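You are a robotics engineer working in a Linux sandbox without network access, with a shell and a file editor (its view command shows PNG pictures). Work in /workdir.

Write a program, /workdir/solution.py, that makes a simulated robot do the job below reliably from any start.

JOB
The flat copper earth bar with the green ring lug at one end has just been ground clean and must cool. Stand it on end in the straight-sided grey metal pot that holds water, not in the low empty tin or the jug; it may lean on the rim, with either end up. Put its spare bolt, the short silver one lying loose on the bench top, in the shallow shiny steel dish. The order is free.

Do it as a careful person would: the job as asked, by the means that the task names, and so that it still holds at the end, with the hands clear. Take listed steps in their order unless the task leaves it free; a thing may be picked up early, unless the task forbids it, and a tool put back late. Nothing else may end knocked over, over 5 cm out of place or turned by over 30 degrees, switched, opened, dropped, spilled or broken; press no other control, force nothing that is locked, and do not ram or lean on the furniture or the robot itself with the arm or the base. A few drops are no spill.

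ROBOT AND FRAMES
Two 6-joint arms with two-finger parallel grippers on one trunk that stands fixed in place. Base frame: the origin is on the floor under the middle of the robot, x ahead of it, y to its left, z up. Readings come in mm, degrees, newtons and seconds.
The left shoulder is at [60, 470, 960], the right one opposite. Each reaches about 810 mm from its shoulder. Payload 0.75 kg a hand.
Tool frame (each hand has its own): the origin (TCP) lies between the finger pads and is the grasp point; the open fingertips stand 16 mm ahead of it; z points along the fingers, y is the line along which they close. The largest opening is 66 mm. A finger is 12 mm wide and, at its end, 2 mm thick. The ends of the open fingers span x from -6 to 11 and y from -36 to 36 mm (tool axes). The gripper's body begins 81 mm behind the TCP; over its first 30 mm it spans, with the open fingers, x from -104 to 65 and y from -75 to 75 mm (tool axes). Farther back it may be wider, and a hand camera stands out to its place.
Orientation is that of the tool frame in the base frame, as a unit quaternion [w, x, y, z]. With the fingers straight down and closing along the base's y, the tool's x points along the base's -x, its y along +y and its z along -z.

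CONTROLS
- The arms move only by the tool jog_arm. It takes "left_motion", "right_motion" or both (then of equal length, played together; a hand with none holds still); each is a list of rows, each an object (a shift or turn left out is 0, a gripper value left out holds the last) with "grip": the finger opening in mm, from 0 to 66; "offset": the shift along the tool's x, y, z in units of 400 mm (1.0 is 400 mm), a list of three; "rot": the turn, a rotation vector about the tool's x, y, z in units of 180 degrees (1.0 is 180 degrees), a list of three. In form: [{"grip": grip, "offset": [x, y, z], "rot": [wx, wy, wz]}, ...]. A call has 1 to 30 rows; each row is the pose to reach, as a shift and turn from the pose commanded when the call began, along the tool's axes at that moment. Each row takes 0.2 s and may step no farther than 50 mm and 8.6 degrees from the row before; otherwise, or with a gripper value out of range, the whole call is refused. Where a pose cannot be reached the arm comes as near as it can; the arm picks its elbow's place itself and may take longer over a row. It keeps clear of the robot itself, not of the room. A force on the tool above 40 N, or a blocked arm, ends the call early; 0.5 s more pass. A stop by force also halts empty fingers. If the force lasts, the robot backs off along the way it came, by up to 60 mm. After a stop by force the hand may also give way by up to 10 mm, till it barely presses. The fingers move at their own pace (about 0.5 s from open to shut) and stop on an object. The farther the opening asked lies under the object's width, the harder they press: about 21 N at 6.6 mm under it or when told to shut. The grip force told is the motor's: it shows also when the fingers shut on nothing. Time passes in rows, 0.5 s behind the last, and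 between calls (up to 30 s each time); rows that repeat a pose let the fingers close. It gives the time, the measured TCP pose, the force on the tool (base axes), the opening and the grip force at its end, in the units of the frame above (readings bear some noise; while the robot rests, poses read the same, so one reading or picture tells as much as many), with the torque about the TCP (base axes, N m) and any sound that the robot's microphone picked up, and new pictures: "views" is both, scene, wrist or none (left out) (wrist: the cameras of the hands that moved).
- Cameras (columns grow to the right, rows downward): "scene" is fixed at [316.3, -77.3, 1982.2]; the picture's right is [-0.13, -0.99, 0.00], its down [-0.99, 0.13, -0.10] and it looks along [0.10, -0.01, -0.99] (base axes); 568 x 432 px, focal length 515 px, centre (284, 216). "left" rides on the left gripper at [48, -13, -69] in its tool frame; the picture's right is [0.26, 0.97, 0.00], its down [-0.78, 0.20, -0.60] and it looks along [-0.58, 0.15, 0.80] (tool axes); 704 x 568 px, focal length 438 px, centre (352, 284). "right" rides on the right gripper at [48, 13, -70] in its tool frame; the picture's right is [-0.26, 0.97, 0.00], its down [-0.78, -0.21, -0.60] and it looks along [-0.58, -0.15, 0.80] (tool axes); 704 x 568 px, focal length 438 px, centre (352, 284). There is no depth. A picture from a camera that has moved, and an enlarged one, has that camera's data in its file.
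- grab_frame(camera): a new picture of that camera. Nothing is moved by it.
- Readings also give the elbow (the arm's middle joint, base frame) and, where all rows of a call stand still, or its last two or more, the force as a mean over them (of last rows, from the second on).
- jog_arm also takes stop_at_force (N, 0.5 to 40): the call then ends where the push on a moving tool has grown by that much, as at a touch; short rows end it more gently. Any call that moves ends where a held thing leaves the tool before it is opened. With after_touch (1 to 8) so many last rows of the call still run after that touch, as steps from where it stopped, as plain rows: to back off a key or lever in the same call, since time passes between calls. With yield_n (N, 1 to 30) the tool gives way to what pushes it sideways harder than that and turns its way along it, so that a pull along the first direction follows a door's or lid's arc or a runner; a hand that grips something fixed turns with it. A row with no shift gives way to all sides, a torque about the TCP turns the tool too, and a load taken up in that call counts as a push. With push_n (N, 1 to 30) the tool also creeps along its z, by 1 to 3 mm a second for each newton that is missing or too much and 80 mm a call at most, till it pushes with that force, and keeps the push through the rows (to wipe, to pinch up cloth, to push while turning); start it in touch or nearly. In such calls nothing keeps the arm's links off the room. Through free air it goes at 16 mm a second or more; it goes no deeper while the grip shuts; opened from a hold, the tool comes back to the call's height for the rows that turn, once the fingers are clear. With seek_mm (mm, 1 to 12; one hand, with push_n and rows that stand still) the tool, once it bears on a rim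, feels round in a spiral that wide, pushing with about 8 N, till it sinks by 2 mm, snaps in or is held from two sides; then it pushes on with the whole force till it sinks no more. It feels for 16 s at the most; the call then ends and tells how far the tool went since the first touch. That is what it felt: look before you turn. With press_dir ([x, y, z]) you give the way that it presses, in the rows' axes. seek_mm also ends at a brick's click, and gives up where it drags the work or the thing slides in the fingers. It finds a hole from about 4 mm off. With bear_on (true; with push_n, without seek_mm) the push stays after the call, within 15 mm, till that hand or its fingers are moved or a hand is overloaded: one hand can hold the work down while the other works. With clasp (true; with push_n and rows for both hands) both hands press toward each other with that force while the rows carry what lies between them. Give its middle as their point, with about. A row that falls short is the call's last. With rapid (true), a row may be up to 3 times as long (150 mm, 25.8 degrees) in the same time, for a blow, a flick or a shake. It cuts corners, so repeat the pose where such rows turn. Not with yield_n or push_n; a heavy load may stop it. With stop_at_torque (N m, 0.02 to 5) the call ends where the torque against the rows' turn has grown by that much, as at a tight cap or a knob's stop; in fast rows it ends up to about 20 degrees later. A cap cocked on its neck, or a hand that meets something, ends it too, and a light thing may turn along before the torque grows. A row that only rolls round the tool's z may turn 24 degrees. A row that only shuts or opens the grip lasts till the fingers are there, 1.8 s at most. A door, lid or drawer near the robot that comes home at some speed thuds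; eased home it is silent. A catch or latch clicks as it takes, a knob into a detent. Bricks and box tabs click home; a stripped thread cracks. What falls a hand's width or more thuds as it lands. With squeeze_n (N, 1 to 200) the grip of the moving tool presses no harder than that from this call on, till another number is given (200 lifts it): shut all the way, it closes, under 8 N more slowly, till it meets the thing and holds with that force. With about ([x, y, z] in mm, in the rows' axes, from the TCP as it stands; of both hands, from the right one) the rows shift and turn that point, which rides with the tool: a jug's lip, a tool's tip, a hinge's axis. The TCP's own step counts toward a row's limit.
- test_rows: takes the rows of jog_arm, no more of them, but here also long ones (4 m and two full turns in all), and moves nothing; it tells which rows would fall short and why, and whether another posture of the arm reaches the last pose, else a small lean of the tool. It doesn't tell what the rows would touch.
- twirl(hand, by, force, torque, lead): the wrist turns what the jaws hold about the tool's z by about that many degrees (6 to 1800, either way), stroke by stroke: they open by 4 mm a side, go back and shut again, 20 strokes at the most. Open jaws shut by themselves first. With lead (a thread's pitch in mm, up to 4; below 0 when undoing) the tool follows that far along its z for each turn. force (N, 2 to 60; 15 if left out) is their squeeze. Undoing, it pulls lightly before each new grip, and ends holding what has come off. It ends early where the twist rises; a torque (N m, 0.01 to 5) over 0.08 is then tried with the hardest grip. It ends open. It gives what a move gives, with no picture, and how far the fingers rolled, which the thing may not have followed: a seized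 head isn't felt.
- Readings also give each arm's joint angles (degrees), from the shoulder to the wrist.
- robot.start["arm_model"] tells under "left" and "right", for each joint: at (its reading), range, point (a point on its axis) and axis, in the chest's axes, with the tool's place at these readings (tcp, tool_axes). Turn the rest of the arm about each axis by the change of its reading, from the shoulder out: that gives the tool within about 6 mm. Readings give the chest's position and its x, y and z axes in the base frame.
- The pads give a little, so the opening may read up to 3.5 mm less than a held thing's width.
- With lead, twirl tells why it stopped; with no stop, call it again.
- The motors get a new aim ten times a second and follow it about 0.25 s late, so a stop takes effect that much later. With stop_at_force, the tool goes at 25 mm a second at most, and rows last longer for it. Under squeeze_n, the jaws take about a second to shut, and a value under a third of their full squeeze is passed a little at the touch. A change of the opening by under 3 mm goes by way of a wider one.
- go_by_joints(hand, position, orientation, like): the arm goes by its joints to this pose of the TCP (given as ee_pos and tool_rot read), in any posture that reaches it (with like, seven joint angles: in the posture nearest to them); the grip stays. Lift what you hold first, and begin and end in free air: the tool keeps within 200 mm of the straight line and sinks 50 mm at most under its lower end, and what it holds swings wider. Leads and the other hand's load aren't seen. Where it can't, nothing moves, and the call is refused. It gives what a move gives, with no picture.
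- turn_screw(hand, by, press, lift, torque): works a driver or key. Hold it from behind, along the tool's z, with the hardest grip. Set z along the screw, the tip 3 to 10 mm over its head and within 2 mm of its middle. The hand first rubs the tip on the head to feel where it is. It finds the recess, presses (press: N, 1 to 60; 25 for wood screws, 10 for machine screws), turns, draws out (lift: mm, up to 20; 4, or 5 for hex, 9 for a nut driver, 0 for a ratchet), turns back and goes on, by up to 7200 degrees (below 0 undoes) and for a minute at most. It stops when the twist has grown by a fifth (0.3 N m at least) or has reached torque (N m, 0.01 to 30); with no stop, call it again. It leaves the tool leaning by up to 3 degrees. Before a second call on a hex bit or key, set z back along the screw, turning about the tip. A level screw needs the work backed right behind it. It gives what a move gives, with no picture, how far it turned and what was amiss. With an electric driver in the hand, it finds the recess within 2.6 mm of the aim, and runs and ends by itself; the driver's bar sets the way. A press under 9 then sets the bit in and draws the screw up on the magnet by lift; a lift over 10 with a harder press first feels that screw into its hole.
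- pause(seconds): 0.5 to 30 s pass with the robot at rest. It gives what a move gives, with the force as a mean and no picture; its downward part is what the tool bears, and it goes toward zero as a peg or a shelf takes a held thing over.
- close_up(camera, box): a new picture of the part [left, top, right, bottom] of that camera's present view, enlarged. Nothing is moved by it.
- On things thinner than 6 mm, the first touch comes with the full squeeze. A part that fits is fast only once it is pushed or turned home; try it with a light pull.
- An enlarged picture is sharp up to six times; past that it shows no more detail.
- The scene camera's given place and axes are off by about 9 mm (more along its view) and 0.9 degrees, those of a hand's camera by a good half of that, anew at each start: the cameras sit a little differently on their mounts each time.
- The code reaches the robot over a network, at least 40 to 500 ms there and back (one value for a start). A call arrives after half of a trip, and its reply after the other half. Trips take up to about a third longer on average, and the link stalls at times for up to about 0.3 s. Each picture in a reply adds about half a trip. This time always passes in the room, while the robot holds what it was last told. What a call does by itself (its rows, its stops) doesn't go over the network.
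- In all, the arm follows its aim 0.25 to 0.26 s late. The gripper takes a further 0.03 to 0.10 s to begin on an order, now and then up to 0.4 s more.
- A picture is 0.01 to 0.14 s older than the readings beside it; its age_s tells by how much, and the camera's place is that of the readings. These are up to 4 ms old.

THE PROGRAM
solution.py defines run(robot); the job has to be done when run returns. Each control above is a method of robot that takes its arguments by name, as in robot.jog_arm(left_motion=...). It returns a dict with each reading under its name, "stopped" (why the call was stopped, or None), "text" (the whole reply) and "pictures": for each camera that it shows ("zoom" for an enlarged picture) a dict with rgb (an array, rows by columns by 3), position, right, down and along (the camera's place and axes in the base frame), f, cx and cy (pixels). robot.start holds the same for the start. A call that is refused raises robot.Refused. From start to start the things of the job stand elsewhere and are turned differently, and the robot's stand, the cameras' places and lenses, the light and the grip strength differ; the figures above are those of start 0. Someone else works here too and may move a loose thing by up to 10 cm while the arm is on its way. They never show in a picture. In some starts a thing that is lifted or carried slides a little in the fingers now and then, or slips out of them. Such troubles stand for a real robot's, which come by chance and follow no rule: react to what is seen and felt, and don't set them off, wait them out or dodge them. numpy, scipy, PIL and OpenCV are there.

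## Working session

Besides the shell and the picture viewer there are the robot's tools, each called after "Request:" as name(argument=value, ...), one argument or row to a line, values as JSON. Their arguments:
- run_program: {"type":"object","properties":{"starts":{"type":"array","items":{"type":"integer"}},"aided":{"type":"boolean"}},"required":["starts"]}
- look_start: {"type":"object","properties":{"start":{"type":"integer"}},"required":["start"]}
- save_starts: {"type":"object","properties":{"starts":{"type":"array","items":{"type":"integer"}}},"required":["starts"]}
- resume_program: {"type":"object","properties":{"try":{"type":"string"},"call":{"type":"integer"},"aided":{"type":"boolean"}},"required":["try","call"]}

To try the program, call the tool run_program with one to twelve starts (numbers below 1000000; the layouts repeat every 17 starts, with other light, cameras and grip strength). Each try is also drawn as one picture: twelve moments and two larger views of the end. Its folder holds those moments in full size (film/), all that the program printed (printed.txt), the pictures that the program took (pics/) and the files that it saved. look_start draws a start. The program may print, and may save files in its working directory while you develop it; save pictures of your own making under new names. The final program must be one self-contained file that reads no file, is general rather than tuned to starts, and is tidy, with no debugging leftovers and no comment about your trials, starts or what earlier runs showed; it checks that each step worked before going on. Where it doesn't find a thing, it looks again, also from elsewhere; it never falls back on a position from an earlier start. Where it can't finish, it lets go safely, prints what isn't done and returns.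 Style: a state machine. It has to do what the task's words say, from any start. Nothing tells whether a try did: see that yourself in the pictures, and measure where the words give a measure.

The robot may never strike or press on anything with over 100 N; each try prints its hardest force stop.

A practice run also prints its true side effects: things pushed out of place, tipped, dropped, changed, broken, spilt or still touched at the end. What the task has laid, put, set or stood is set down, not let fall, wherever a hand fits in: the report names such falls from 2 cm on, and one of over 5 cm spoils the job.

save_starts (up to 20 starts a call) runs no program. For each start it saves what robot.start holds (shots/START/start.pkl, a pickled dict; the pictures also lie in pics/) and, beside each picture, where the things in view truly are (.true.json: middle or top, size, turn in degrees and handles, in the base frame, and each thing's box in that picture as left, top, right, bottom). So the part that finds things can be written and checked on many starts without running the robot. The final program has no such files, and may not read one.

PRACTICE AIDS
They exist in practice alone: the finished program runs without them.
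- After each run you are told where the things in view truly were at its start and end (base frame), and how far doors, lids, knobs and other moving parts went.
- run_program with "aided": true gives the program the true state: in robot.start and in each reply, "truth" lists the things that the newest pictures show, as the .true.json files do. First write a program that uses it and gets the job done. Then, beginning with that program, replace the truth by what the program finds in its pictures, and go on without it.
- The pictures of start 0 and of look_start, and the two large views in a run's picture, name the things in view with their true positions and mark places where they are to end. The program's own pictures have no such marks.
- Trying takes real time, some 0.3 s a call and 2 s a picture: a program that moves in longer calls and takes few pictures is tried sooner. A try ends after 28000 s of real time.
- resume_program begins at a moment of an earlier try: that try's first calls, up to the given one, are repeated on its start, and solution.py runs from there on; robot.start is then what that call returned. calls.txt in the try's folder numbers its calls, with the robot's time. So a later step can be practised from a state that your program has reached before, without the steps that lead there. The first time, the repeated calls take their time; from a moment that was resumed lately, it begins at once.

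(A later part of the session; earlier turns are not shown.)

View /tmp/m0.png

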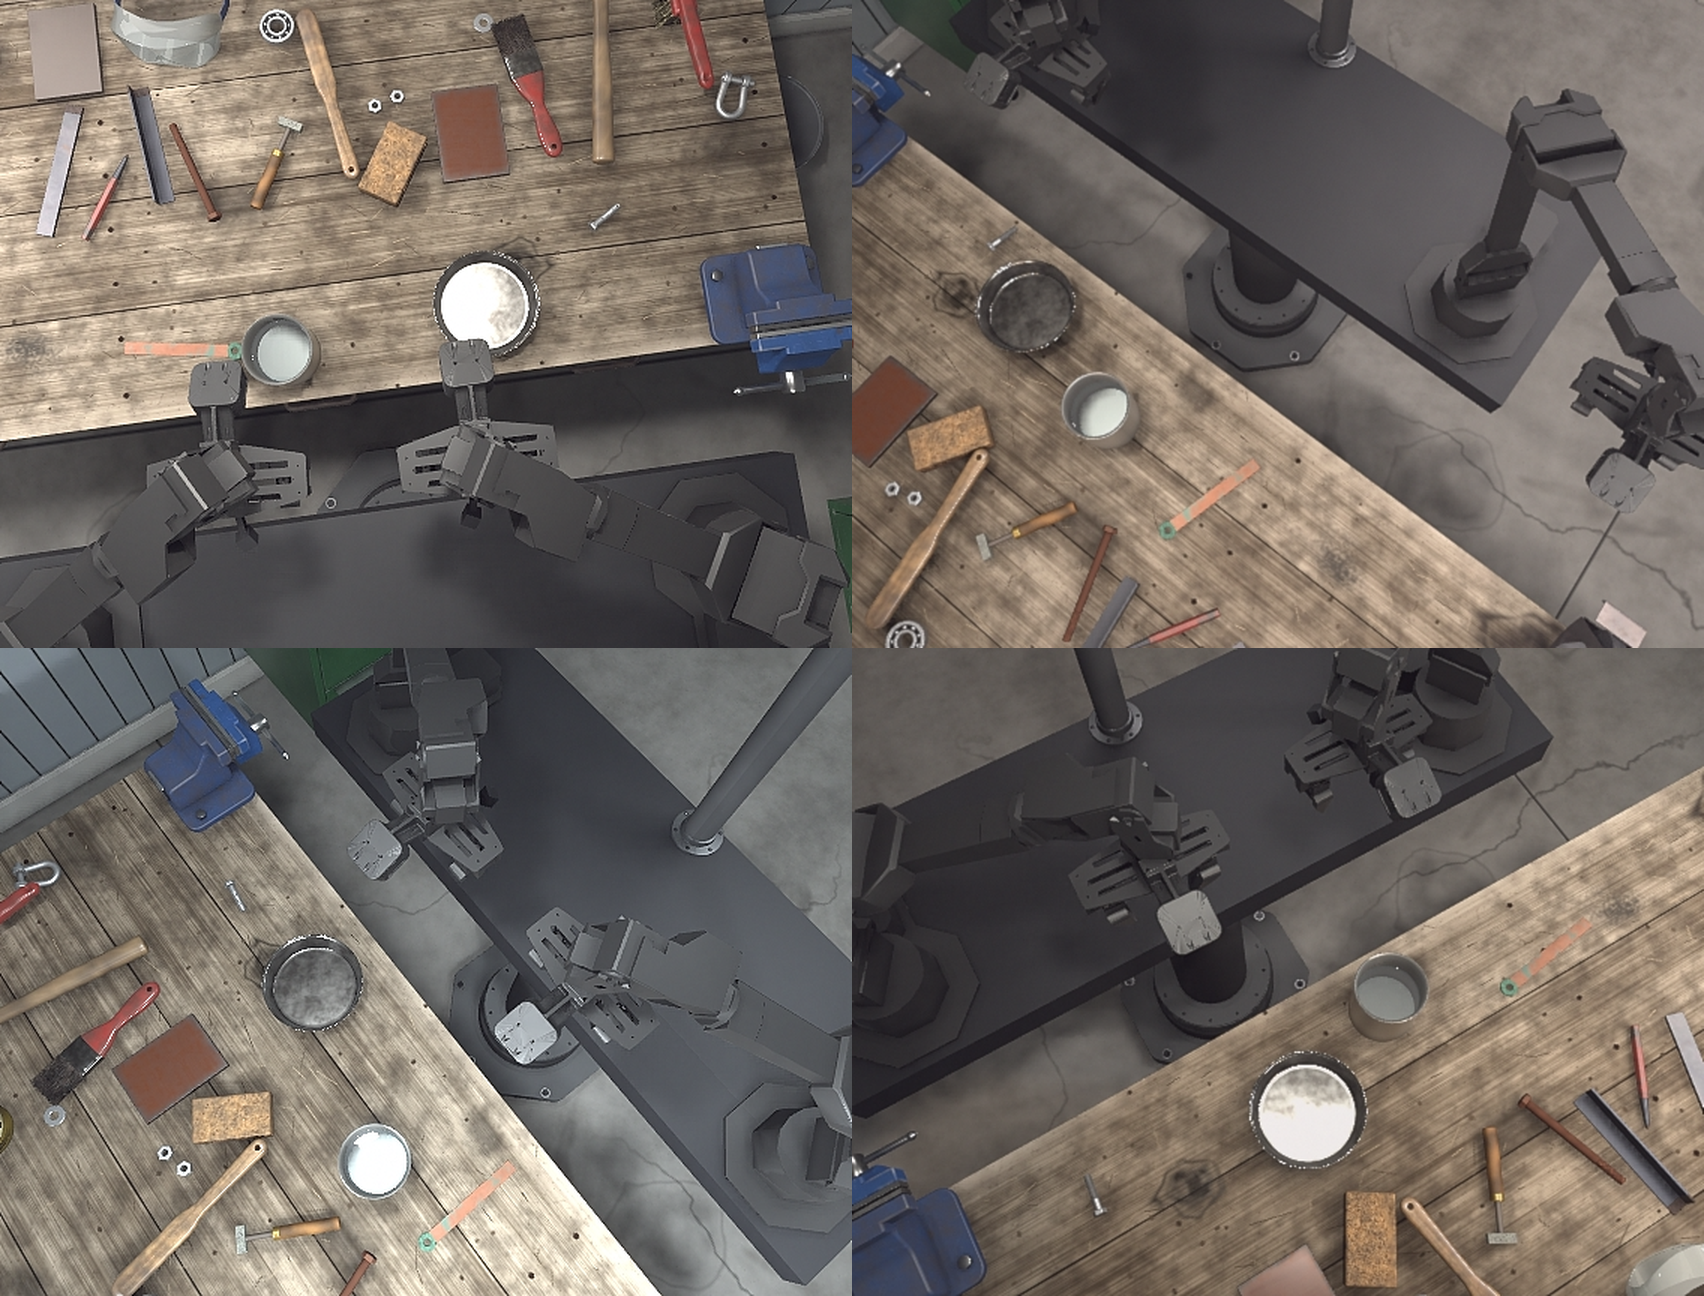

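View /tmp/m4.png

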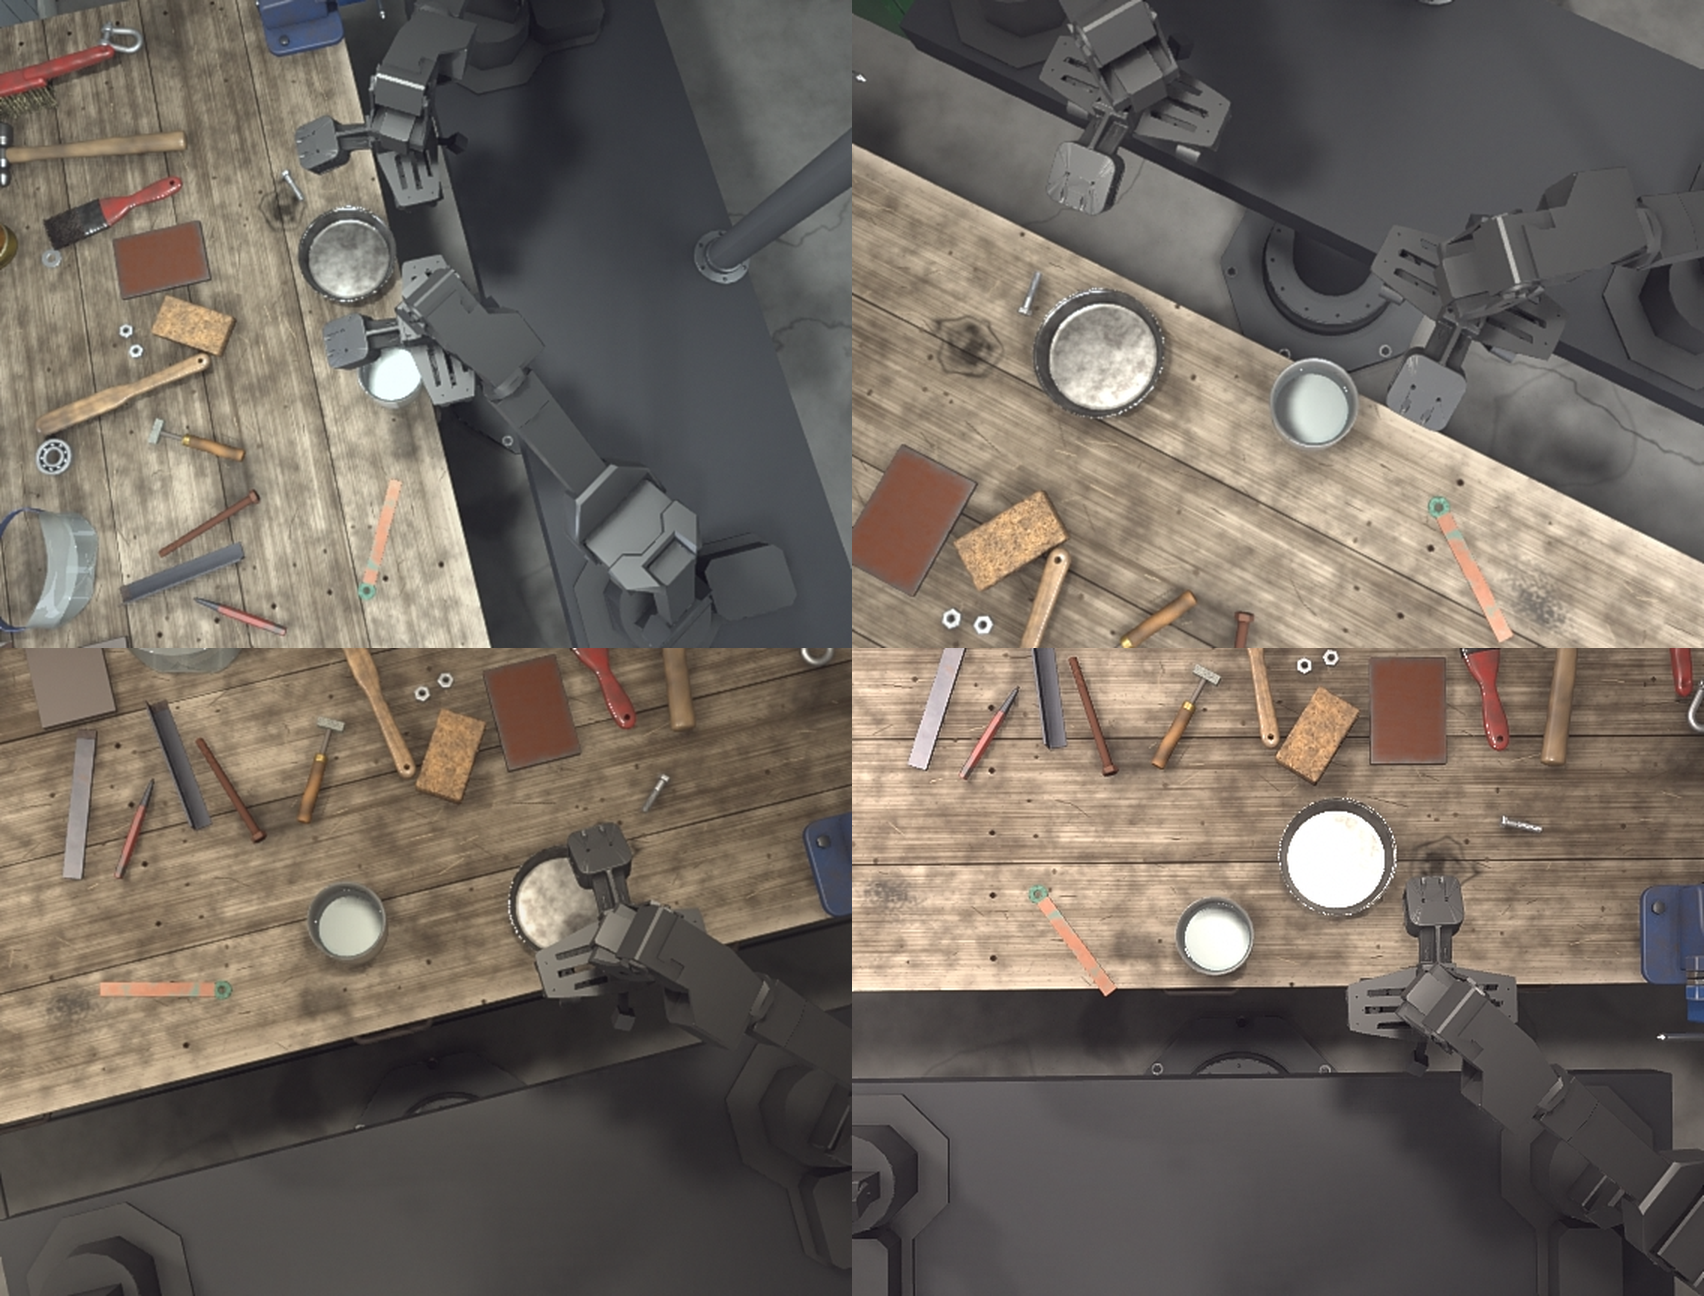

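View /tmp/m8.png

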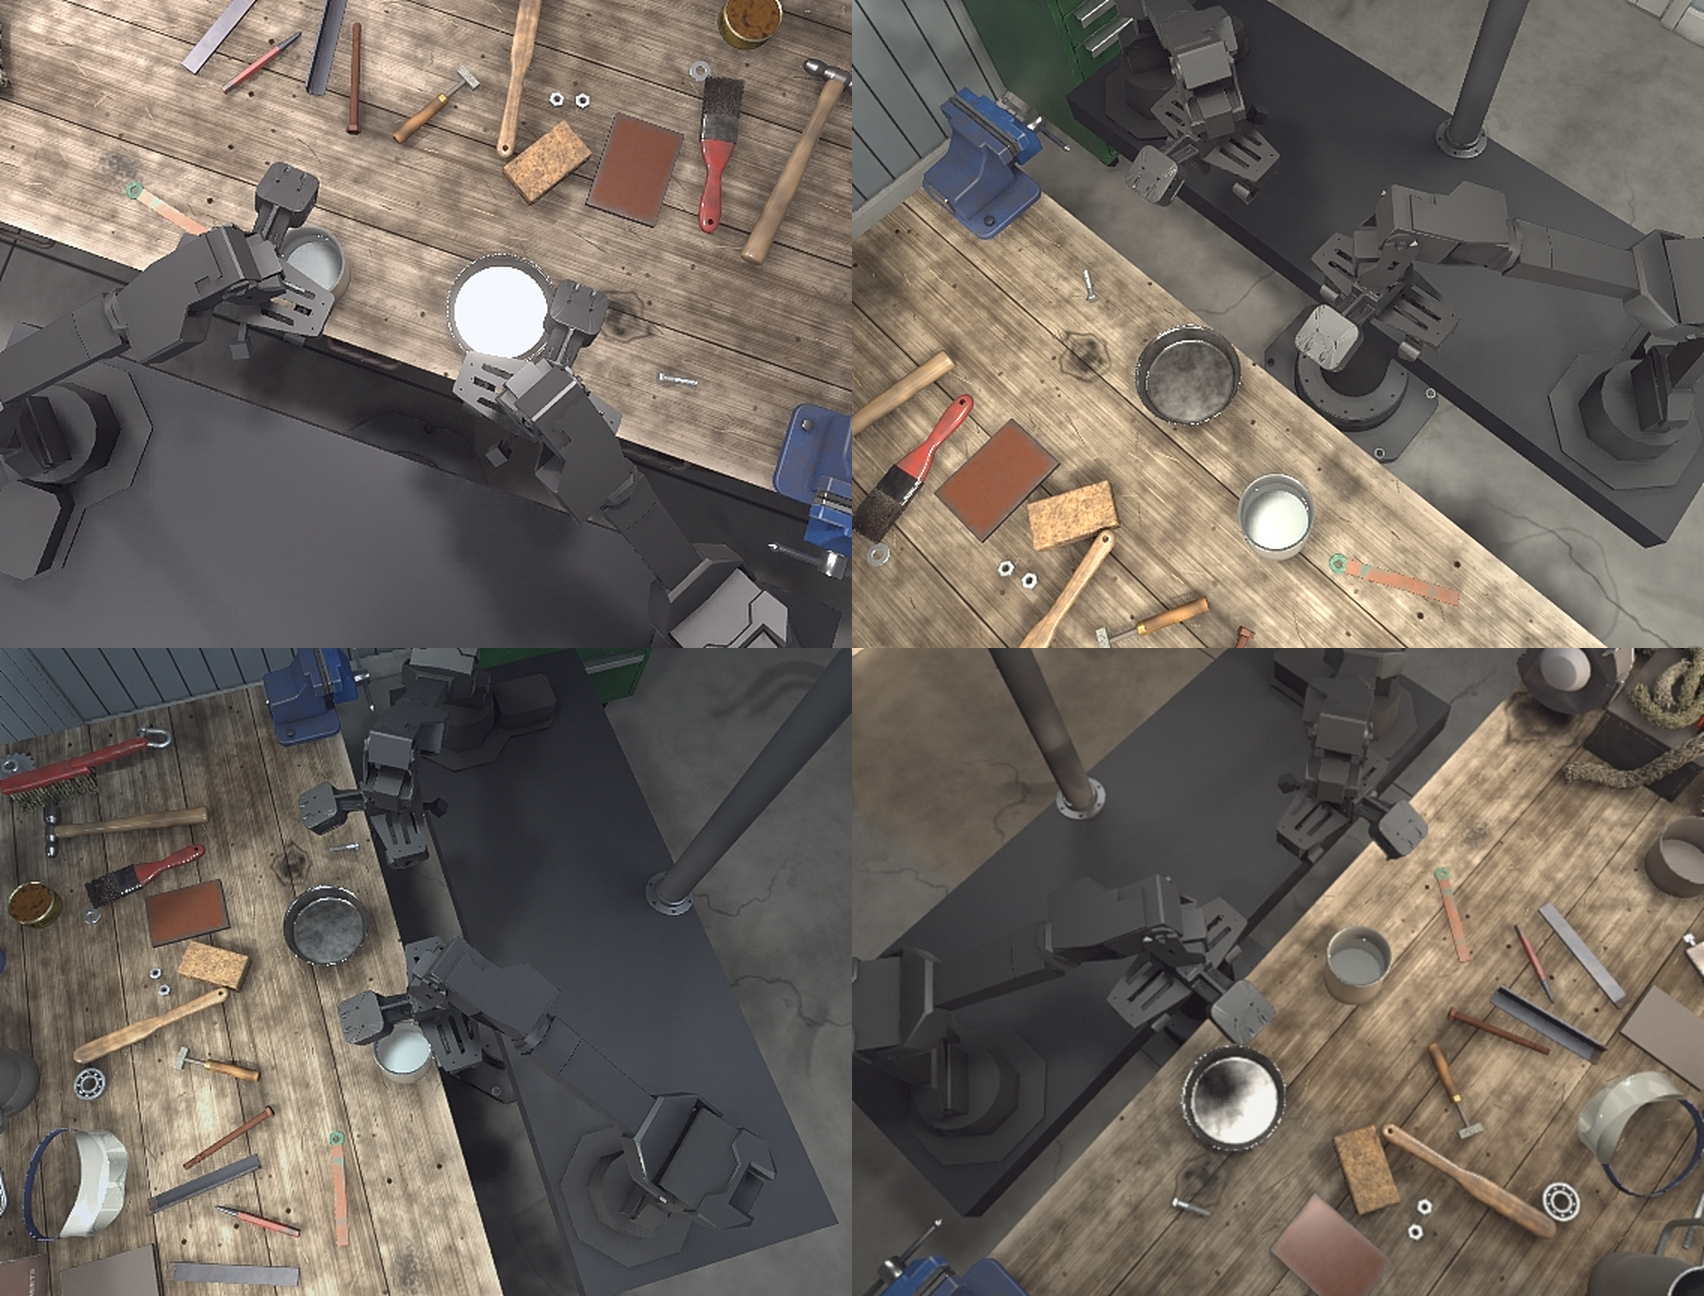

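View /tmp/m12.png

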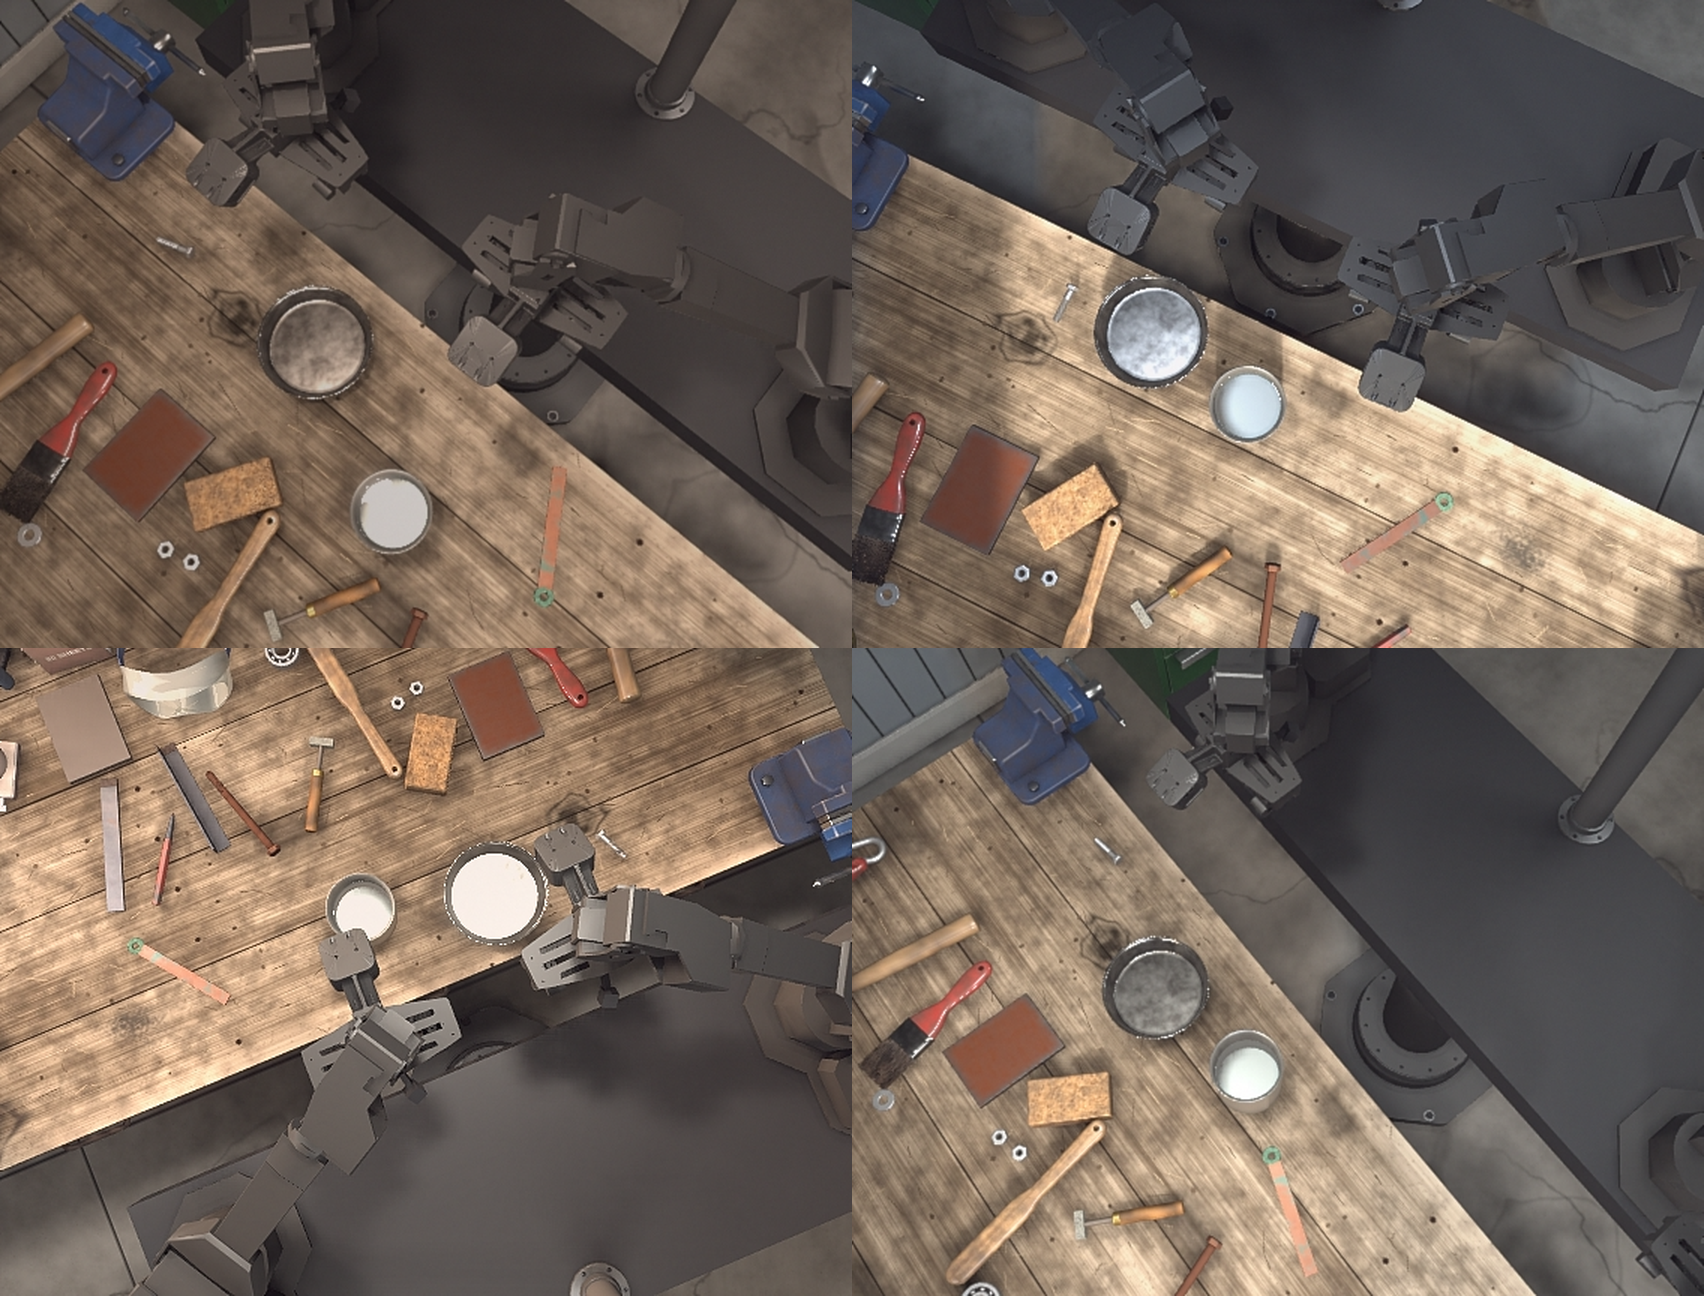

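```bash
mkdir -p /workdir/dev && cd /workdir/dev && cat > k0.py <<'E'
import pickle,json,numpy as np
np.set_printoptions(precision=2,suppress=True,linewidth=150)
def proj(p,X):
    d=np.asarray(X,float)-p['position']; z=d@p['along']
    return np.stack([p['cx']+p['f']*(d@p['right'])/z,p['cy']+p['f']*(d@p['down'])/z],-1)
for s in range(17):
    d=pickle.load(open(f'../shots/{s}/start.pkl','rb'))
    out=[]
    for cam,name,r0,r1,h in(('scene','quench pot',46,47,960),('scene','steel parts dish',62,74,902),('left','quench pot',46,47,960),('right','steel parts dish',62,74,902)):
        t=json.load(open(f'../shots/{s}/pics/000_{cam}.true.json'))
        th=[x for x in t['things'] if x['name']==name]
        if not th or 'box' not in th[0]: out.append('-');continue
        th=th[0]; c=th['centre']; a=np.linspace(0,6.28,60)
        P=np.r_[np.c_[c[0]+r0*np.cos(a),c[1]+r0*np.sin(a),a*0+860],np.c_[c[0]+r1*np.cos(a),c[1]+r1*np.sin(a),a*0+h]]
        u=proj(d['pictures'][cam],P); b=np.r_[u.min(0),u.max(0)]
        out.append(str(np.round(np.array(th['box'])-b)))
    print(s,*out)
m=d['arm_model']['left']
P=np.array(m['point']);print(np.linalg.norm(P[3]-P[1]),np.linalg.norm(P[5]-P[3]),np.linalg.norm(np.array(m['tcp'])-P[5]))
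E
python3 k0.py; cd ..; python3 -c "
from PIL import Image
W=Image.new('RGB',(704*2,568*2))
for i,(s,c) in enumerate([(2,'left'),(7,'right'),(13,'left'),(16,'right')]): W.paste(Image.open(f'shots/{s}/pics/000_{c}.png'),((i%2)*704,(i//2)*568))
W.save('/tmp/w.png')"
```

```text
0 [1. 4. 0. 4.] [1. 3. 2. 5.] [-1. 18.  2. 18.] [-12.   9.  -7.   9.]
1 [-10.  -6. -10.  -5.] [-12.  -7.  -9.  -5.] - [11. 15.  4. 10.]
2 [-2.  3. -3.  3.] [-3.  4. -3.  5.] [ 5. 39.  9. 41.] [ 7. 10. 11.  9.]
3 [ 3. -4.  4. -2.] [ 0. -3.  3. -0.] [17.  7. 13.  4.] [ -2.   0. -17.  -6.]
4 [ 7. 10.  5.  2.] [8. 6. 7. 5.] [-29.   1. -22.   3.] [ 14. -12.  18.  -5.]
5 [-2.  0. -0.  1.] [-4. -3. -2.  0.] [34. 28. 20. 17.] [-1. 15.  4. 14.]
6 [ 0. -7.  1. -6.] [  1.  -6. -15. -11.] - [ 6. -3.  8.  0.]
7 [7. 9. 7. 9.] [7. 8. 7. 8.] - [-12. -10. -17. -14.]
8 [-1.  6. -5.  3.] [-4.  4. -6.  3.] [-8. 17. -7. 13.] [  7. -10.  14.  -1.]
9 [1. 3. 3. 5.] [1. 2. 3. 3.] [ -2. -18.   1. -16.] [ -1.  33. -17.  28.]
10 [2. 4. 2. 2.] [1. 0. 2. 1.] [  5. -33.  13. -22.] [  6. -10.  14.  -6.]
11 [-3. -1. -3. -1.] [-3. -0. -2.  1.] [9. 8. 9. 7.] [ -1. -22.   6. -13.]
12 [1. 5. 1. 5.] [2. 5. 3. 6.] [-10.  -8.  -5.  -5.] [ 22. -36.  38. -22.]
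13 [-14.  -6. -15.  -7.] [-12.  -7. -12.  -7.] [ 20.  -6. -22.  -5.] [32. -7. 37. -7.]
14 [ 2. -3.  2. -4.] [ 2. -2.  2. -2.] [ 8.  3.  3. -2.] [-16.  28. -17.  26.]
15 [-1.  9. -0.  9.] [-0. 10.  0. 11.] - [13.  7. 24. 10.]
16 [ 2. -6.  2. -6.] [ 1. -5.  2. -5.] [-20. -25. -34. -15.] [ 5. -3. 10. -4.]
305.8239199277911 300.0376143086063 199.81864277389136
```

View /tmp/w.png

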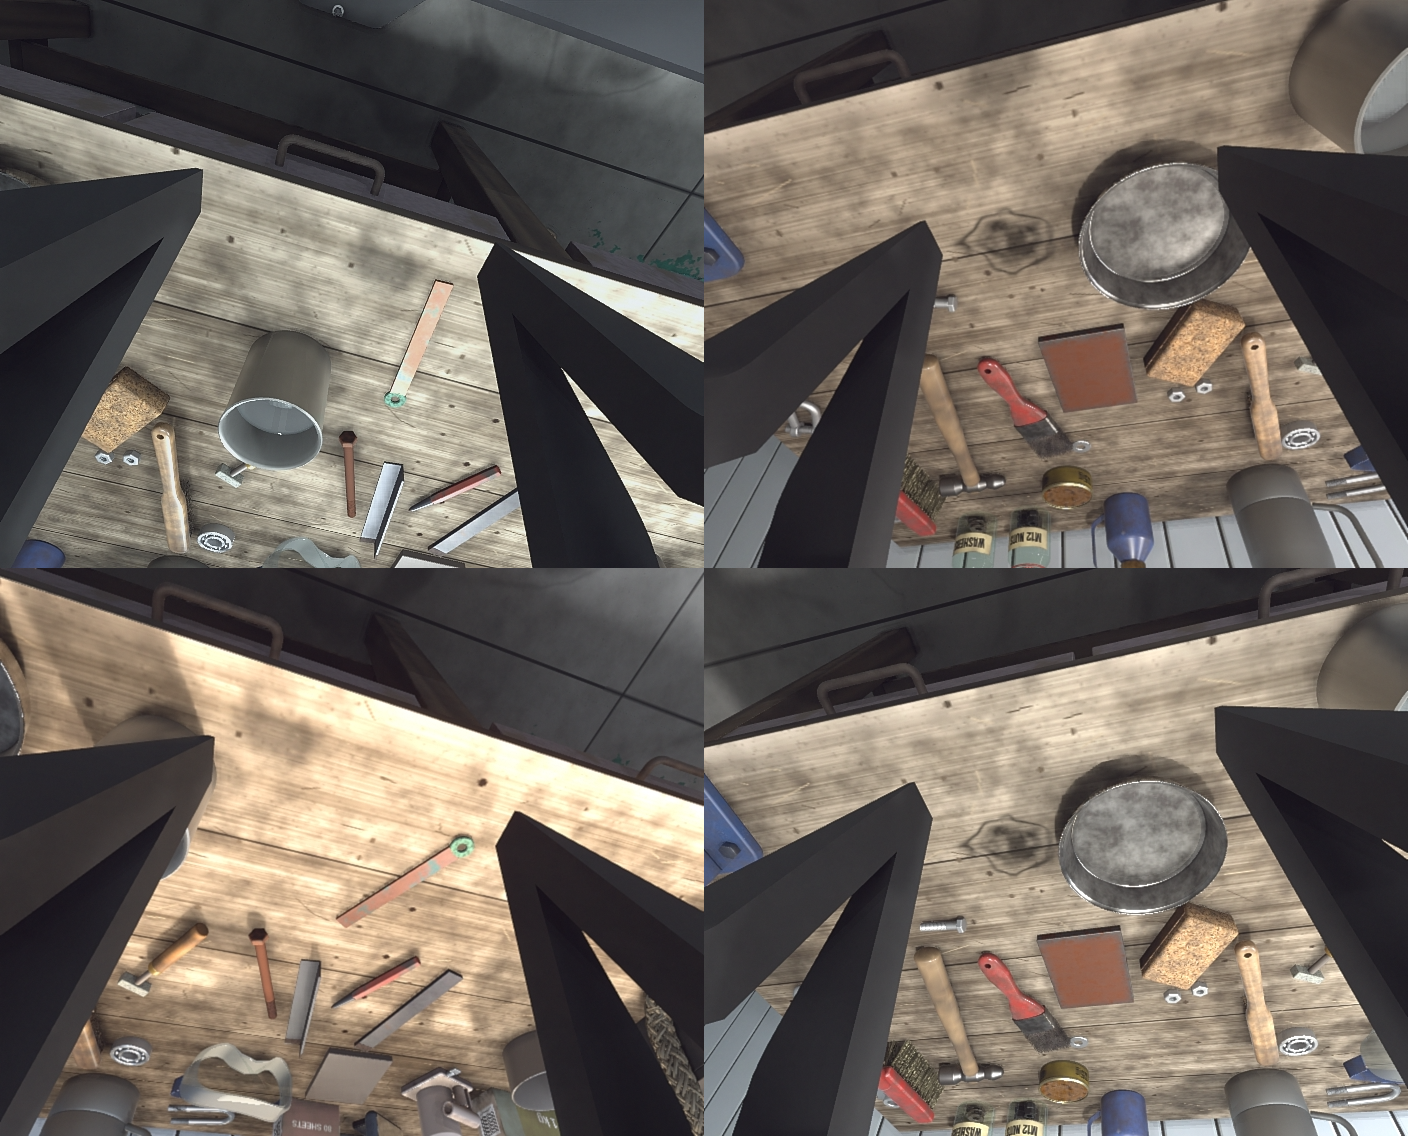

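```bash
cd /workdir/dev && cat > xlib.py <<'E'
import numpy as np, cv2, pickle
from scipy.spatial.transform import Rotation as Rot
np.set_printoptions(precision=2,suppress=True,linewidth=170)
def qmat(q): return Rot.from_quat([q[1],q[2],q[3],q[0]]).as_matrix()
def matq(R):
    q=Rot.from_matrix(R).as_quat(); return [float(q[3]),float(q[0]),float(q[1]),float(q[2])]
def tool_R(heading,tilt):
    """-x of the tool along heading, fingers tilted from straight down toward heading"""
    h=np.array([np.cos(np.radians(heading)),np.sin(np.radians(heading)),0]); t=np.radians(tilt)
    z=h*np.sin(t)+np.array([0,0,-np.cos(t)]); x=-(h*np.cos(t)+np.array([0,0,np.sin(t)]))
    return np.c_[x,np.cross(z,x),z]
LOG=[]
class Arm:
    def __init__(s,robot,side):
        s.r=robot;s.side=side;s.take(robot.start);s.cp=s.p.copy();s.cR=s.R.copy()
    def take(s,d,tag=''):
        s.d=d;s.p=np.array(d[s.side+'_ee_pos']);s.R=qmat(d[s.side+'_tool_rot']);s.w=d[s.side+'_grip_width']
        LOG.append((tag,d))
    def show(s,tag):
        d=s.d;k=s.side
        print(f"{tag:12s} t={d['time_s']:.1f} p={s.p} err={s.p-s.cp} rot={np.degrees(Rot.from_matrix(s.R@s.cR.T).as_rotvec())} F={d[k+'_ft_force']} T={d[k+'_torque']} w={s.w} gf={d[k+'_finger_force']} q={d[k+'_joint angles']} stop={d['stopped']}")
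        extra=[l for l in d['text'].split('\n') if not l.startswith(('left_','right_','time_s','chest'))]
        if extra: print('      ',[e[:300] for e in extra])
    def go(s,p=None,R=None,grip=None,step=35,turn=8,hold=0,tag='',**kw):
        p=s.cp if p is None else np.array(p,float);R=s.cR if R is None else R
        dp=s.cR.T@(p-s.cp);rv=Rot.from_matrix(s.cR.T@R).as_rotvec()
        n=max(1,int(np.ceil(max(np.linalg.norm(dp)/step,np.degrees(np.linalg.norm(rv))/turn))))
        if n+hold>30:
            s.go((p+s.cp)/2,s.cR@Rot.from_rotvec(rv/2).as_matrix(),grip,step,turn,tag=tag)
            return s.go(p,R,grip,step,turn,hold,tag,**kw)
        rows=[{'offset':(dp*min(i,n)/n/400).tolist(),'rot':(rv*min(i,n)/n/np.pi).tolist()} for i in range(1,n+hold+1)]
        if grip is not None:
            for r in rows:r['grip']=grip
        d=s.r.jog_arm(**{s.side+'_motion':rows},**kw)
        s.cp=p.copy();s.cR=R.copy();s.take(d,tag);s.show(tag);return d
def truth(d,name):
    return [t for t in d['truth'] if t['name']==name][0]
def zoom(robot,cam,p,X,rad):
    d=np.asarray(X,float)-p['position'];z=d@p['along'];u=p['cx']+p['f']*(d@p['right'])/z;v=p['cy']+p['f']*(d@p['down'])/z;r=rad*p['f']/z
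    H,W=p['rgb'].shape[:2]
    o=robot.close_up(camera=cam,box=[int(max(0,u-r)),int(max(0,v-r)),int(min(W,u+r)),int(min(H,v+r))]);LOG.append(('zoom',o));return o
def dump(): pickle.dump(LOG,open('log.pkl','wb'))
E
cat > x1.py <<'E'
def run(robot):
    L=Arm(robot,'left');st=robot.start
    print(type(st['truth']),st['truth'])
    T=st['truth'] if isinstance(st['truth'],list) else st['truth']['things']
    g=lambda n:[t for t in T if t['name']==n][0]
    bar,pot,bolt=g('copper earth bar'),g('quench pot'),g('bolt')
    sc=st['pictures']['scene']
    o=zoom(robot,'scene',sc,bar['centre'],110);print(o['text']);print({k:(v.shape if k=='rgb' else v) for k,v in o['pictures']['zoom'].items()})
    zoom(robot,'scene',sc,bolt['centre'],90)
    yaw=bar['yaw'];h=np.array([np.cos(np.radians(yaw)),np.sin(np.radians(yaw)),0])
    if h@np.array([1,-.7,0])<0: yaw+=180;h=-h
    tip=np.array(bar['centre'])-h*62;tip[2]=860
    R=tool_R(yaw,30);tcp=tip-R[:,2]*16
    L.go(tcp+[0,0,150],R,tag='over',views='both')
    L.go(tcp+[0,0,40],grip=40,tag='near',views='wrist')
    for dz in (20,14,10,7,4,1,-2,-5,-8):
        L.go(tcp+[0,0,dz],tag=f'dz{dz}',hold=2,views='wrist' if dz in(10,-8) else 'none')
    L.go(grip=0,hold=4,tag='shut',views='wrist')
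    d=L.go(tcp+[0,0,30],step=10,tag='lift',views='both');print(truth(d,'copper earth bar'))
    d=L.go(tcp+[0,0,130],step=20,tag='lift',views='both');print(truth(d,'copper earth bar'))
    d=L.go(tcp+[0,0,260],tool_R(yaw,-20),step=20,tag='turn',views='both');print(truth(d,'copper earth bar'))
    d=L.go(tcp+[0,0,270],tool_R(yaw,-50),step=20,tag='turn',views='both');print(truth(d,'copper earth bar'))
    dump()
E
cat xlib.py x1.py > ../solution.py
```

```text
(no output)
```

Request:
run_program(
  starts=[2],
  aided=true,
)

```text
start 2: the program ran to its end; ended at 24 s after 18 calls; force stops 1, the hardest at 40 N; side effects: none; picture: runs/002_start2/film.png
truly, at the start (base frame, mm): copper earth bar middle [486.0, 226.0, 862.0], turned 2.0 degrees; quench pot middle [549.0, 103.0, 910.0], turned -175.0 degrees; bolt middle [482.0, -366.0, 868.0], turned 81.0 degrees; steel parts dish middle [470.0, -163.0, 881.0], turned -37.0 degrees
truly, at the end (base frame, mm): copper earth bar middle [488.0, 224.0, 862.0], turned 4.0 degrees; quench pot middle [549.0, 103.0, 910.0], turned -175.0 degrees; bolt middle [482.0, -366.0, 868.0], turned 81.0 degrees; steel parts dish middle [470.0, -163.0, 881.0], turned -37.0 degrees; long rusty bolt middle [705.0, 218.0, 870.0], turned 18.0 degrees; centre punch middle [685.0, 350.0, 866.0], turned -32.0 degrees; wheel dresser middle [701.0, 100.0, 869.0], turned -29.0 degrees; tool drawer middle [533.0, 87.0, 753.0], slid to 0.0 (shut 0.0, open 320.0); angle iron offcut middle [755.0, 275.0, 872.0], turned 7.0 degrees
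truly, parts that move: tool drawer slides from 0 (shut) to 320 (open) mm: 0 at the start, 0 to 0 on the way, 0 at the end
from after the stop); the commanded pose is now the measured one
       ["left joints allow a turn about the tool's z of: [250.0, -100.0]", 'stops so far: 1, the hardest at 40 N', 'stopped in row 1 (left hand): the force on the tool passed its limit at 40 N (the readings are from after the stop); the commanded pose is now the measured one']
lift         t=18.4 p=[414.7 224.9 910.9] err=[-1.34  1.34  7.04] rot=[ 0.19 -0.27  0.42] F=[1.9, 0.3, -10.2] T=[-0.21, -0.15, -0.19] w=32.4 gf=0.1 q=[44.5, 8.9, 0.0, 114.2, -34.5, 40.6, 70.2] stop=None
       ["left joints allow a turn about the tool's z of: [240.0, -100.0]", 'stops so far: 1, the hardest at 40 N']
{'name': 'copper earth bar', 'centre': [488.0, 224.0, 862.0], 'size': [172.0, 25.0, 4.0], 'yaw': 4.0, 'tilt': 0, 'foot_top_z': [860.0, 864.0]}
lift         t=20.6 p=[ 414.5  223.2 1009.8] err=[-1.54 -0.36  5.94] rot=[ 0.11 -0.27  0.28] F=[2.0, -1.1, -8.2] T=[-0.17, -0.2, -0.15] w=32.4 gf=0.0 q=[44.7, 1.4, 0.0, 103.4, -26.3, 56.6, 57.9] stop=None
       ["left joints allow a turn about the tool's z of: [230.0, -110.0]", 'stops so far: 1, the hardest at 40 N']
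{'name': 'copper earth bar', 'centre': [488.0, 224.0, 862.0], 'size': [172.0, 25.0, 4.0], 'yaw': 4.0, 'tilt': 0, 'foot_top_z': [860.0, 864.0]}
turn         t=22.8 p=[ 411.9  227.4 1137.6] err=[-4.14  3.84  3.74] rot=[-1.01 -8.19  0.07] F=[-20.0, 11.6, -15.5] T=[-0.1, -0.28, 0.08] w=32.4 gf=0.1 q=[31.1, 27.2, 0.0, 36.4, 9.2, 125.4, 37.7] stop=None
       ['left hand out of reach, approached as far as the arm can: row 7 (row 7: joint 5 at its end (1 is at the shoulder); short by 17.0 mm and 6.0 degrees)', "left joints allow a turn about the tool's z of: [210.0, -130.0]", 'stops so far: 1, the hardest at 40 N']
{'name': 'copper earth bar', 'centre': [488.0, 224.0, 862.0], 'size': [172.0, 25.0, 4.0], 'yaw': 4.0, 'tilt': 0, 'foot_top_z': [860.0, 864.0]}
turn         t=24.0 p=[ 411.7  227.2 1137.9] err=[-4.34  3.64 -5.96] rot=[ -0.29 -37.94   0.45] F=[-13.3, 7.3, -8.2] T=[-0.16, -0.39, 0.08] w=32.4 gf=0.0 q=[31.0, 27.2, 0.0, 36.4, 9.7, 125.5, 37.7] stop=None
       ['left hand out of reach, approached as far as the arm can: row 1 (row 1: joint 5 at its end (1 is at the shoulder); short by 3.0 mm and 7.0 degrees)', "left joints allow a turn about the tool's z of: [210.0, -130.0]", 'stops so far: 1, the hardest at 40 N']
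{'name': 'copper earth bar', 'centre': [488.0, 224.0, 862.0], 'size': [172.0, 25.0, 4.0], 'yaw': 4.0, 'tilt': 0, 'foot_top_z': [860.0, 864.0]}
```

```bash
cd /workdir; ls -R runs/002_start2 | head -60; cut -c1-330 runs/002_start2/printed.txt | grep -v "joints allow" | head -40; grep -c . runs/002_start2/printed.txt; cat runs/002_start2/calls.txt | cut -c1-200 | head -5
```

```text
runs/002_start2:
calls.txt
film
film.png
log.pkl
pics
printed.txt
solution.py

runs/002_start2/film:
00_0s.png
01_3s.png
02_3s.png
03_8s.png
04_15s.png
05_18s.png
06_18s.png
07_21s.png
08_23s.png
09_24s.png
10_24s.png
11_24s.png

runs/002_start2/pics:
000_left.json
000_left.png
000_right.json
000_right.png
000_scene.json
000_scene.png
001_zoom.json
001_zoom.png
002_zoom.json
002_zoom.png
003_left.json
003_left.png
003_scene.json
003_scene.png
004_left.json
004_left.png
007_left.json
007_left.png
015_left.json
015_left.png
016_left.json
016_left.png
017_left.json
017_left.png
017_scene.json
017_scene.png
018_left.json
018_left.png
018_scene.json
018_scene.png
019_left.json
019_left.png
019_scene.json
019_scene.png
020_left.json
020_left.png
<class 'list'> [{'name': 'copper earth bar', 'centre': [486.0, 226.0, 862.0], 'size': [172.0, 25.0, 4.0], 'yaw': 2.0, 'tilt': 0, 'foot_top_z': [860.0, 864.0]}, {'name': 'quench pot', 'centre': [549.0, 103.0, 910.0], 'size': [95.0, 93.0, 100.0], 'yaw': -175.0, 'tilt': 0, 'foot_top_z': [860.0, 960.0]}, {'name': 'bolt', 'centre': [
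4.08 times; it has an f, cx and cy of its own
{'position': array([ 522. ,  168.8, 1859.4]), 'right': array([-0.79,  0.61,  0.  ]), 'down': array([ 0.58,  0.76, -0.3 ]), 'along': array([-0.18, -0.24, -0.95]), 'f': 1851.6, 'cx': 161.7, 'cy': -411.6, 'age_s': 0.07, 'rgb': (432, 568, 3)}
over         t=2.8 p=[ 416.2  220.4 1014.1] err=[ 0.16 -3.16 -9.76] rot=[ 0.34  1.41 -0.24] F=[11.6, -11.2, 1.9] T=[0.11, 0.24, 0.09] w=65.8 gf=0.1 q=[44.2, 2.2, 0.0, 100.8, -23.9, 58.7, 55.0] stop=None
near         t=4.5 p=[419.8 221.8 920.3] err=[ 3.76 -1.76  6.44] rot=[-0.98 -0.29  0.35] F=[2.0, -0.5, 6.9] T=[0.2, 0.22, 0.19] w=39.9 gf=0.0 q=[43.9, 8.5, 0.0, 112.7, -32.6, 41.1, 68.0] stop=None
dz20         t=5.8 p=[418.6 221.9 898.4] err=[ 2.56 -1.66  4.54] rot=[-0.95 -0.4   0.24] F=[0.1, -0.3, 6.6] T=[0.27, 0.2, 0.21] w=39.9 gf=0.0 q=[44.1, 10.6, 0.0, 114.6, -35.4, 37.8, 71.7] stop=None
dz14         t=7.1 p=[418.4 222.1 893.3] err=[ 2.36 -1.46  5.44] rot=[-0.84 -0.39  0.26] F=[1.2, -1.2, 5.6] T=[0.26, 0.19, 0.26] w=39.9 gf=0.1 q=[44.1, 11.2, 0.0, 115.0, -36.2, 37.0, 72.7] stop=None
dz10         t=8.3 p=[418.  221.1 889.1] err=[ 1.96 -2.46  5.24] rot=[-0.98 -0.29  0.35] F=[0.6, -0.3, 4.8] T=[0.29, 0.14, 0.23] w=39.9 gf=0.0 q=[44.2, 11.6, 0.0, 115.3, -36.8, 36.4, 73.6] stop=None
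dz7          t=9.7 p=[417.9 221.2 887. ] err=[ 1.86 -2.36  6.14] rot=[-0.95 -0.29  0.24] F=[1.0, -0.8, 5.2] T=[0.25, 0.18, 0.2] w=39.9 gf=0.1 q=[44.2, 11.9, 0.0, 115.4, -37.2, 36.1, 74.0] stop=None
dz4          t=10.9 p=[417.9 221.1 883.6] err=[ 1.86 -2.46  5.74] rot=[-0.84 -0.39  0.26] F=[0.6, -1.4, 7.6] T=[0.27, 0.22, 0.23] w=39.7 gf=0.0 q=[44.2, 12.3, 0.0, 115.7, -37.7, 35.6, 74.4] stop=None
dz1          t=12.1 p=[418.  220.9 883.6] err=[ 1.96 -2.66  8.74] rot=[-0.88 -0.65  0.01] F=[0.7, -3.3, 11.7] T=[0.47, 0.38, 0.31] w=40.1 gf=0.3 q=[44.3, 12.3, 0.0, 115.8, -38.1, 35.4, 74.9] stop=None
dz-2         t=13.4 p=[418.3 220.5 883.7] err=[ 2.26 -3.06 11.84] rot=[-0.99 -0.98 -0.02] F=[-3.7, -0.5, 17.9] T=[0.63, 0.49, 0.44] w=40.3 gf=1.8 q=[44.4, 12.2, 0.0, 115.9, -38.7, 35.2, 75.5] stop=None
dz-5         t=14.6 p=[418.4 220.3 883.9] err=[ 2.36 -3.26 15.04] rot=[-1.02 -1.12  0.1 ] F=[-6.9, 1.4, 21.5] T=[0.73, 0.55, 0.48] w=41.2 gf=2.0 q=[44.5, 12.2, 0.0, 116.0, -39.2, 35.1, 76.2] stop=None
dz-8         t=15.9 p=[418.5 220.  883.9] err=[ 2.46 -3.56 18.04] rot=[-1.12 -1.49  0.07] F=[-10.9, 2.2, 26.3] T=[0.94, 0.65, 0.58] w=41.3 gf=3.3 q=[44.5, 12.2, 0.0, 116.1, -39.7, 35.0, 76.7] stop=None
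shut         t=16.8 p=[419.4 221.9 884.3] err=[ 3.36 -1.66 18.44] rot=[-1.24 -1.35  0.51] F=[0.5, 1.7, -0.3] T=[-0.36, -0.03, -0.06] w=32.4 gf=0.0 q=[44.3, 12.1, 0.0, 116.2, -39.6, 34.9, 76.7] stop=stopped in row 1 (left hand): the force on the tool passed its limit at 40 N (the readings are from after the stop); the commanded p
lift         t=18.4 p=[414.7 224.9 910.9] err=[-1.34  1.34  7.04] rot=[ 0.19 -0.27  0.42] F=[1.9, 0.3, -10.2] T=[-0.21, -0.15, -0.19] w=32.4 gf=0.1 q=[44.5, 8.9, 0.0, 114.2, -34.5, 40.6, 70.2] stop=None
{'name': 'copper earth bar', 'centre': [488.0, 224.0, 862.0], 'size': [172.0, 25.0, 4.0], 'yaw': 4.0, 'tilt': 0, 'foot_top_z': [860.0, 864.0]}
lift         t=20.6 p=[ 414.5  223.2 1009.8] err=[-1.54 -0.36  5.94] rot=[ 0.11 -0.27  0.28] F=[2.0, -1.1, -8.2] T=[-0.17, -0.2, -0.15] w=32.4 gf=0.0 q=[44.7, 1.4, 0.0, 103.4, -26.3, 56.6, 57.9] stop=None
{'name': 'copper earth bar', 'centre': [488.0, 224.0, 862.0], 'size': [172.0, 25.0, 4.0], 'yaw': 4.0, 'tilt': 0, 'foot_top_z': [860.0, 864.0]}
turn         t=22.8 p=[ 411.9  227.4 1137.6] err=[-4.14  3.84  3.74] rot=[-1.01 -8.19  0.07] F=[-20.0, 11.6, -15.5] T=[-0.1, -0.28, 0.08] w=32.4 gf=0.1 q=[31.1, 27.2, 0.0, 36.4, 9.2, 125.4, 37.7] stop=None
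{'name': 'copper earth bar', 'centre': [488.0, 224.0, 862.0], 'size': [172.0, 25.0, 4.0], 'yaw': 4.0, 'tilt': 0, 'foot_top_z': [860.0, 864.0]}
turn         t=24.0 p=[ 411.7  227.2 1137.9] err=[-4.34  3.64 -5.96] rot=[ -0.29 -37.94   0.45] F=[-13.3, 7.3, -8.2] T=[-0.16, -0.39, 0.08] w=32.4 gf=0.0 q=[31.0, 27.2, 0.0, 36.4, 9.7, 125.5, 37.7] stop=None
{'name': 'copper earth bar', 'centre': [488.0, 224.0, 862.0], 'size': [172.0, 25.0, 4.0], 'yaw': 4.0, 'tilt': 0, 'foot_top_z': [860.0, 864.0]}
39
1 0.4 s close_up
2 0.6 s close_up
3 2.8 s jog_arm
4 4.5 s jog_arm
5 5.8 s jog_arm
```

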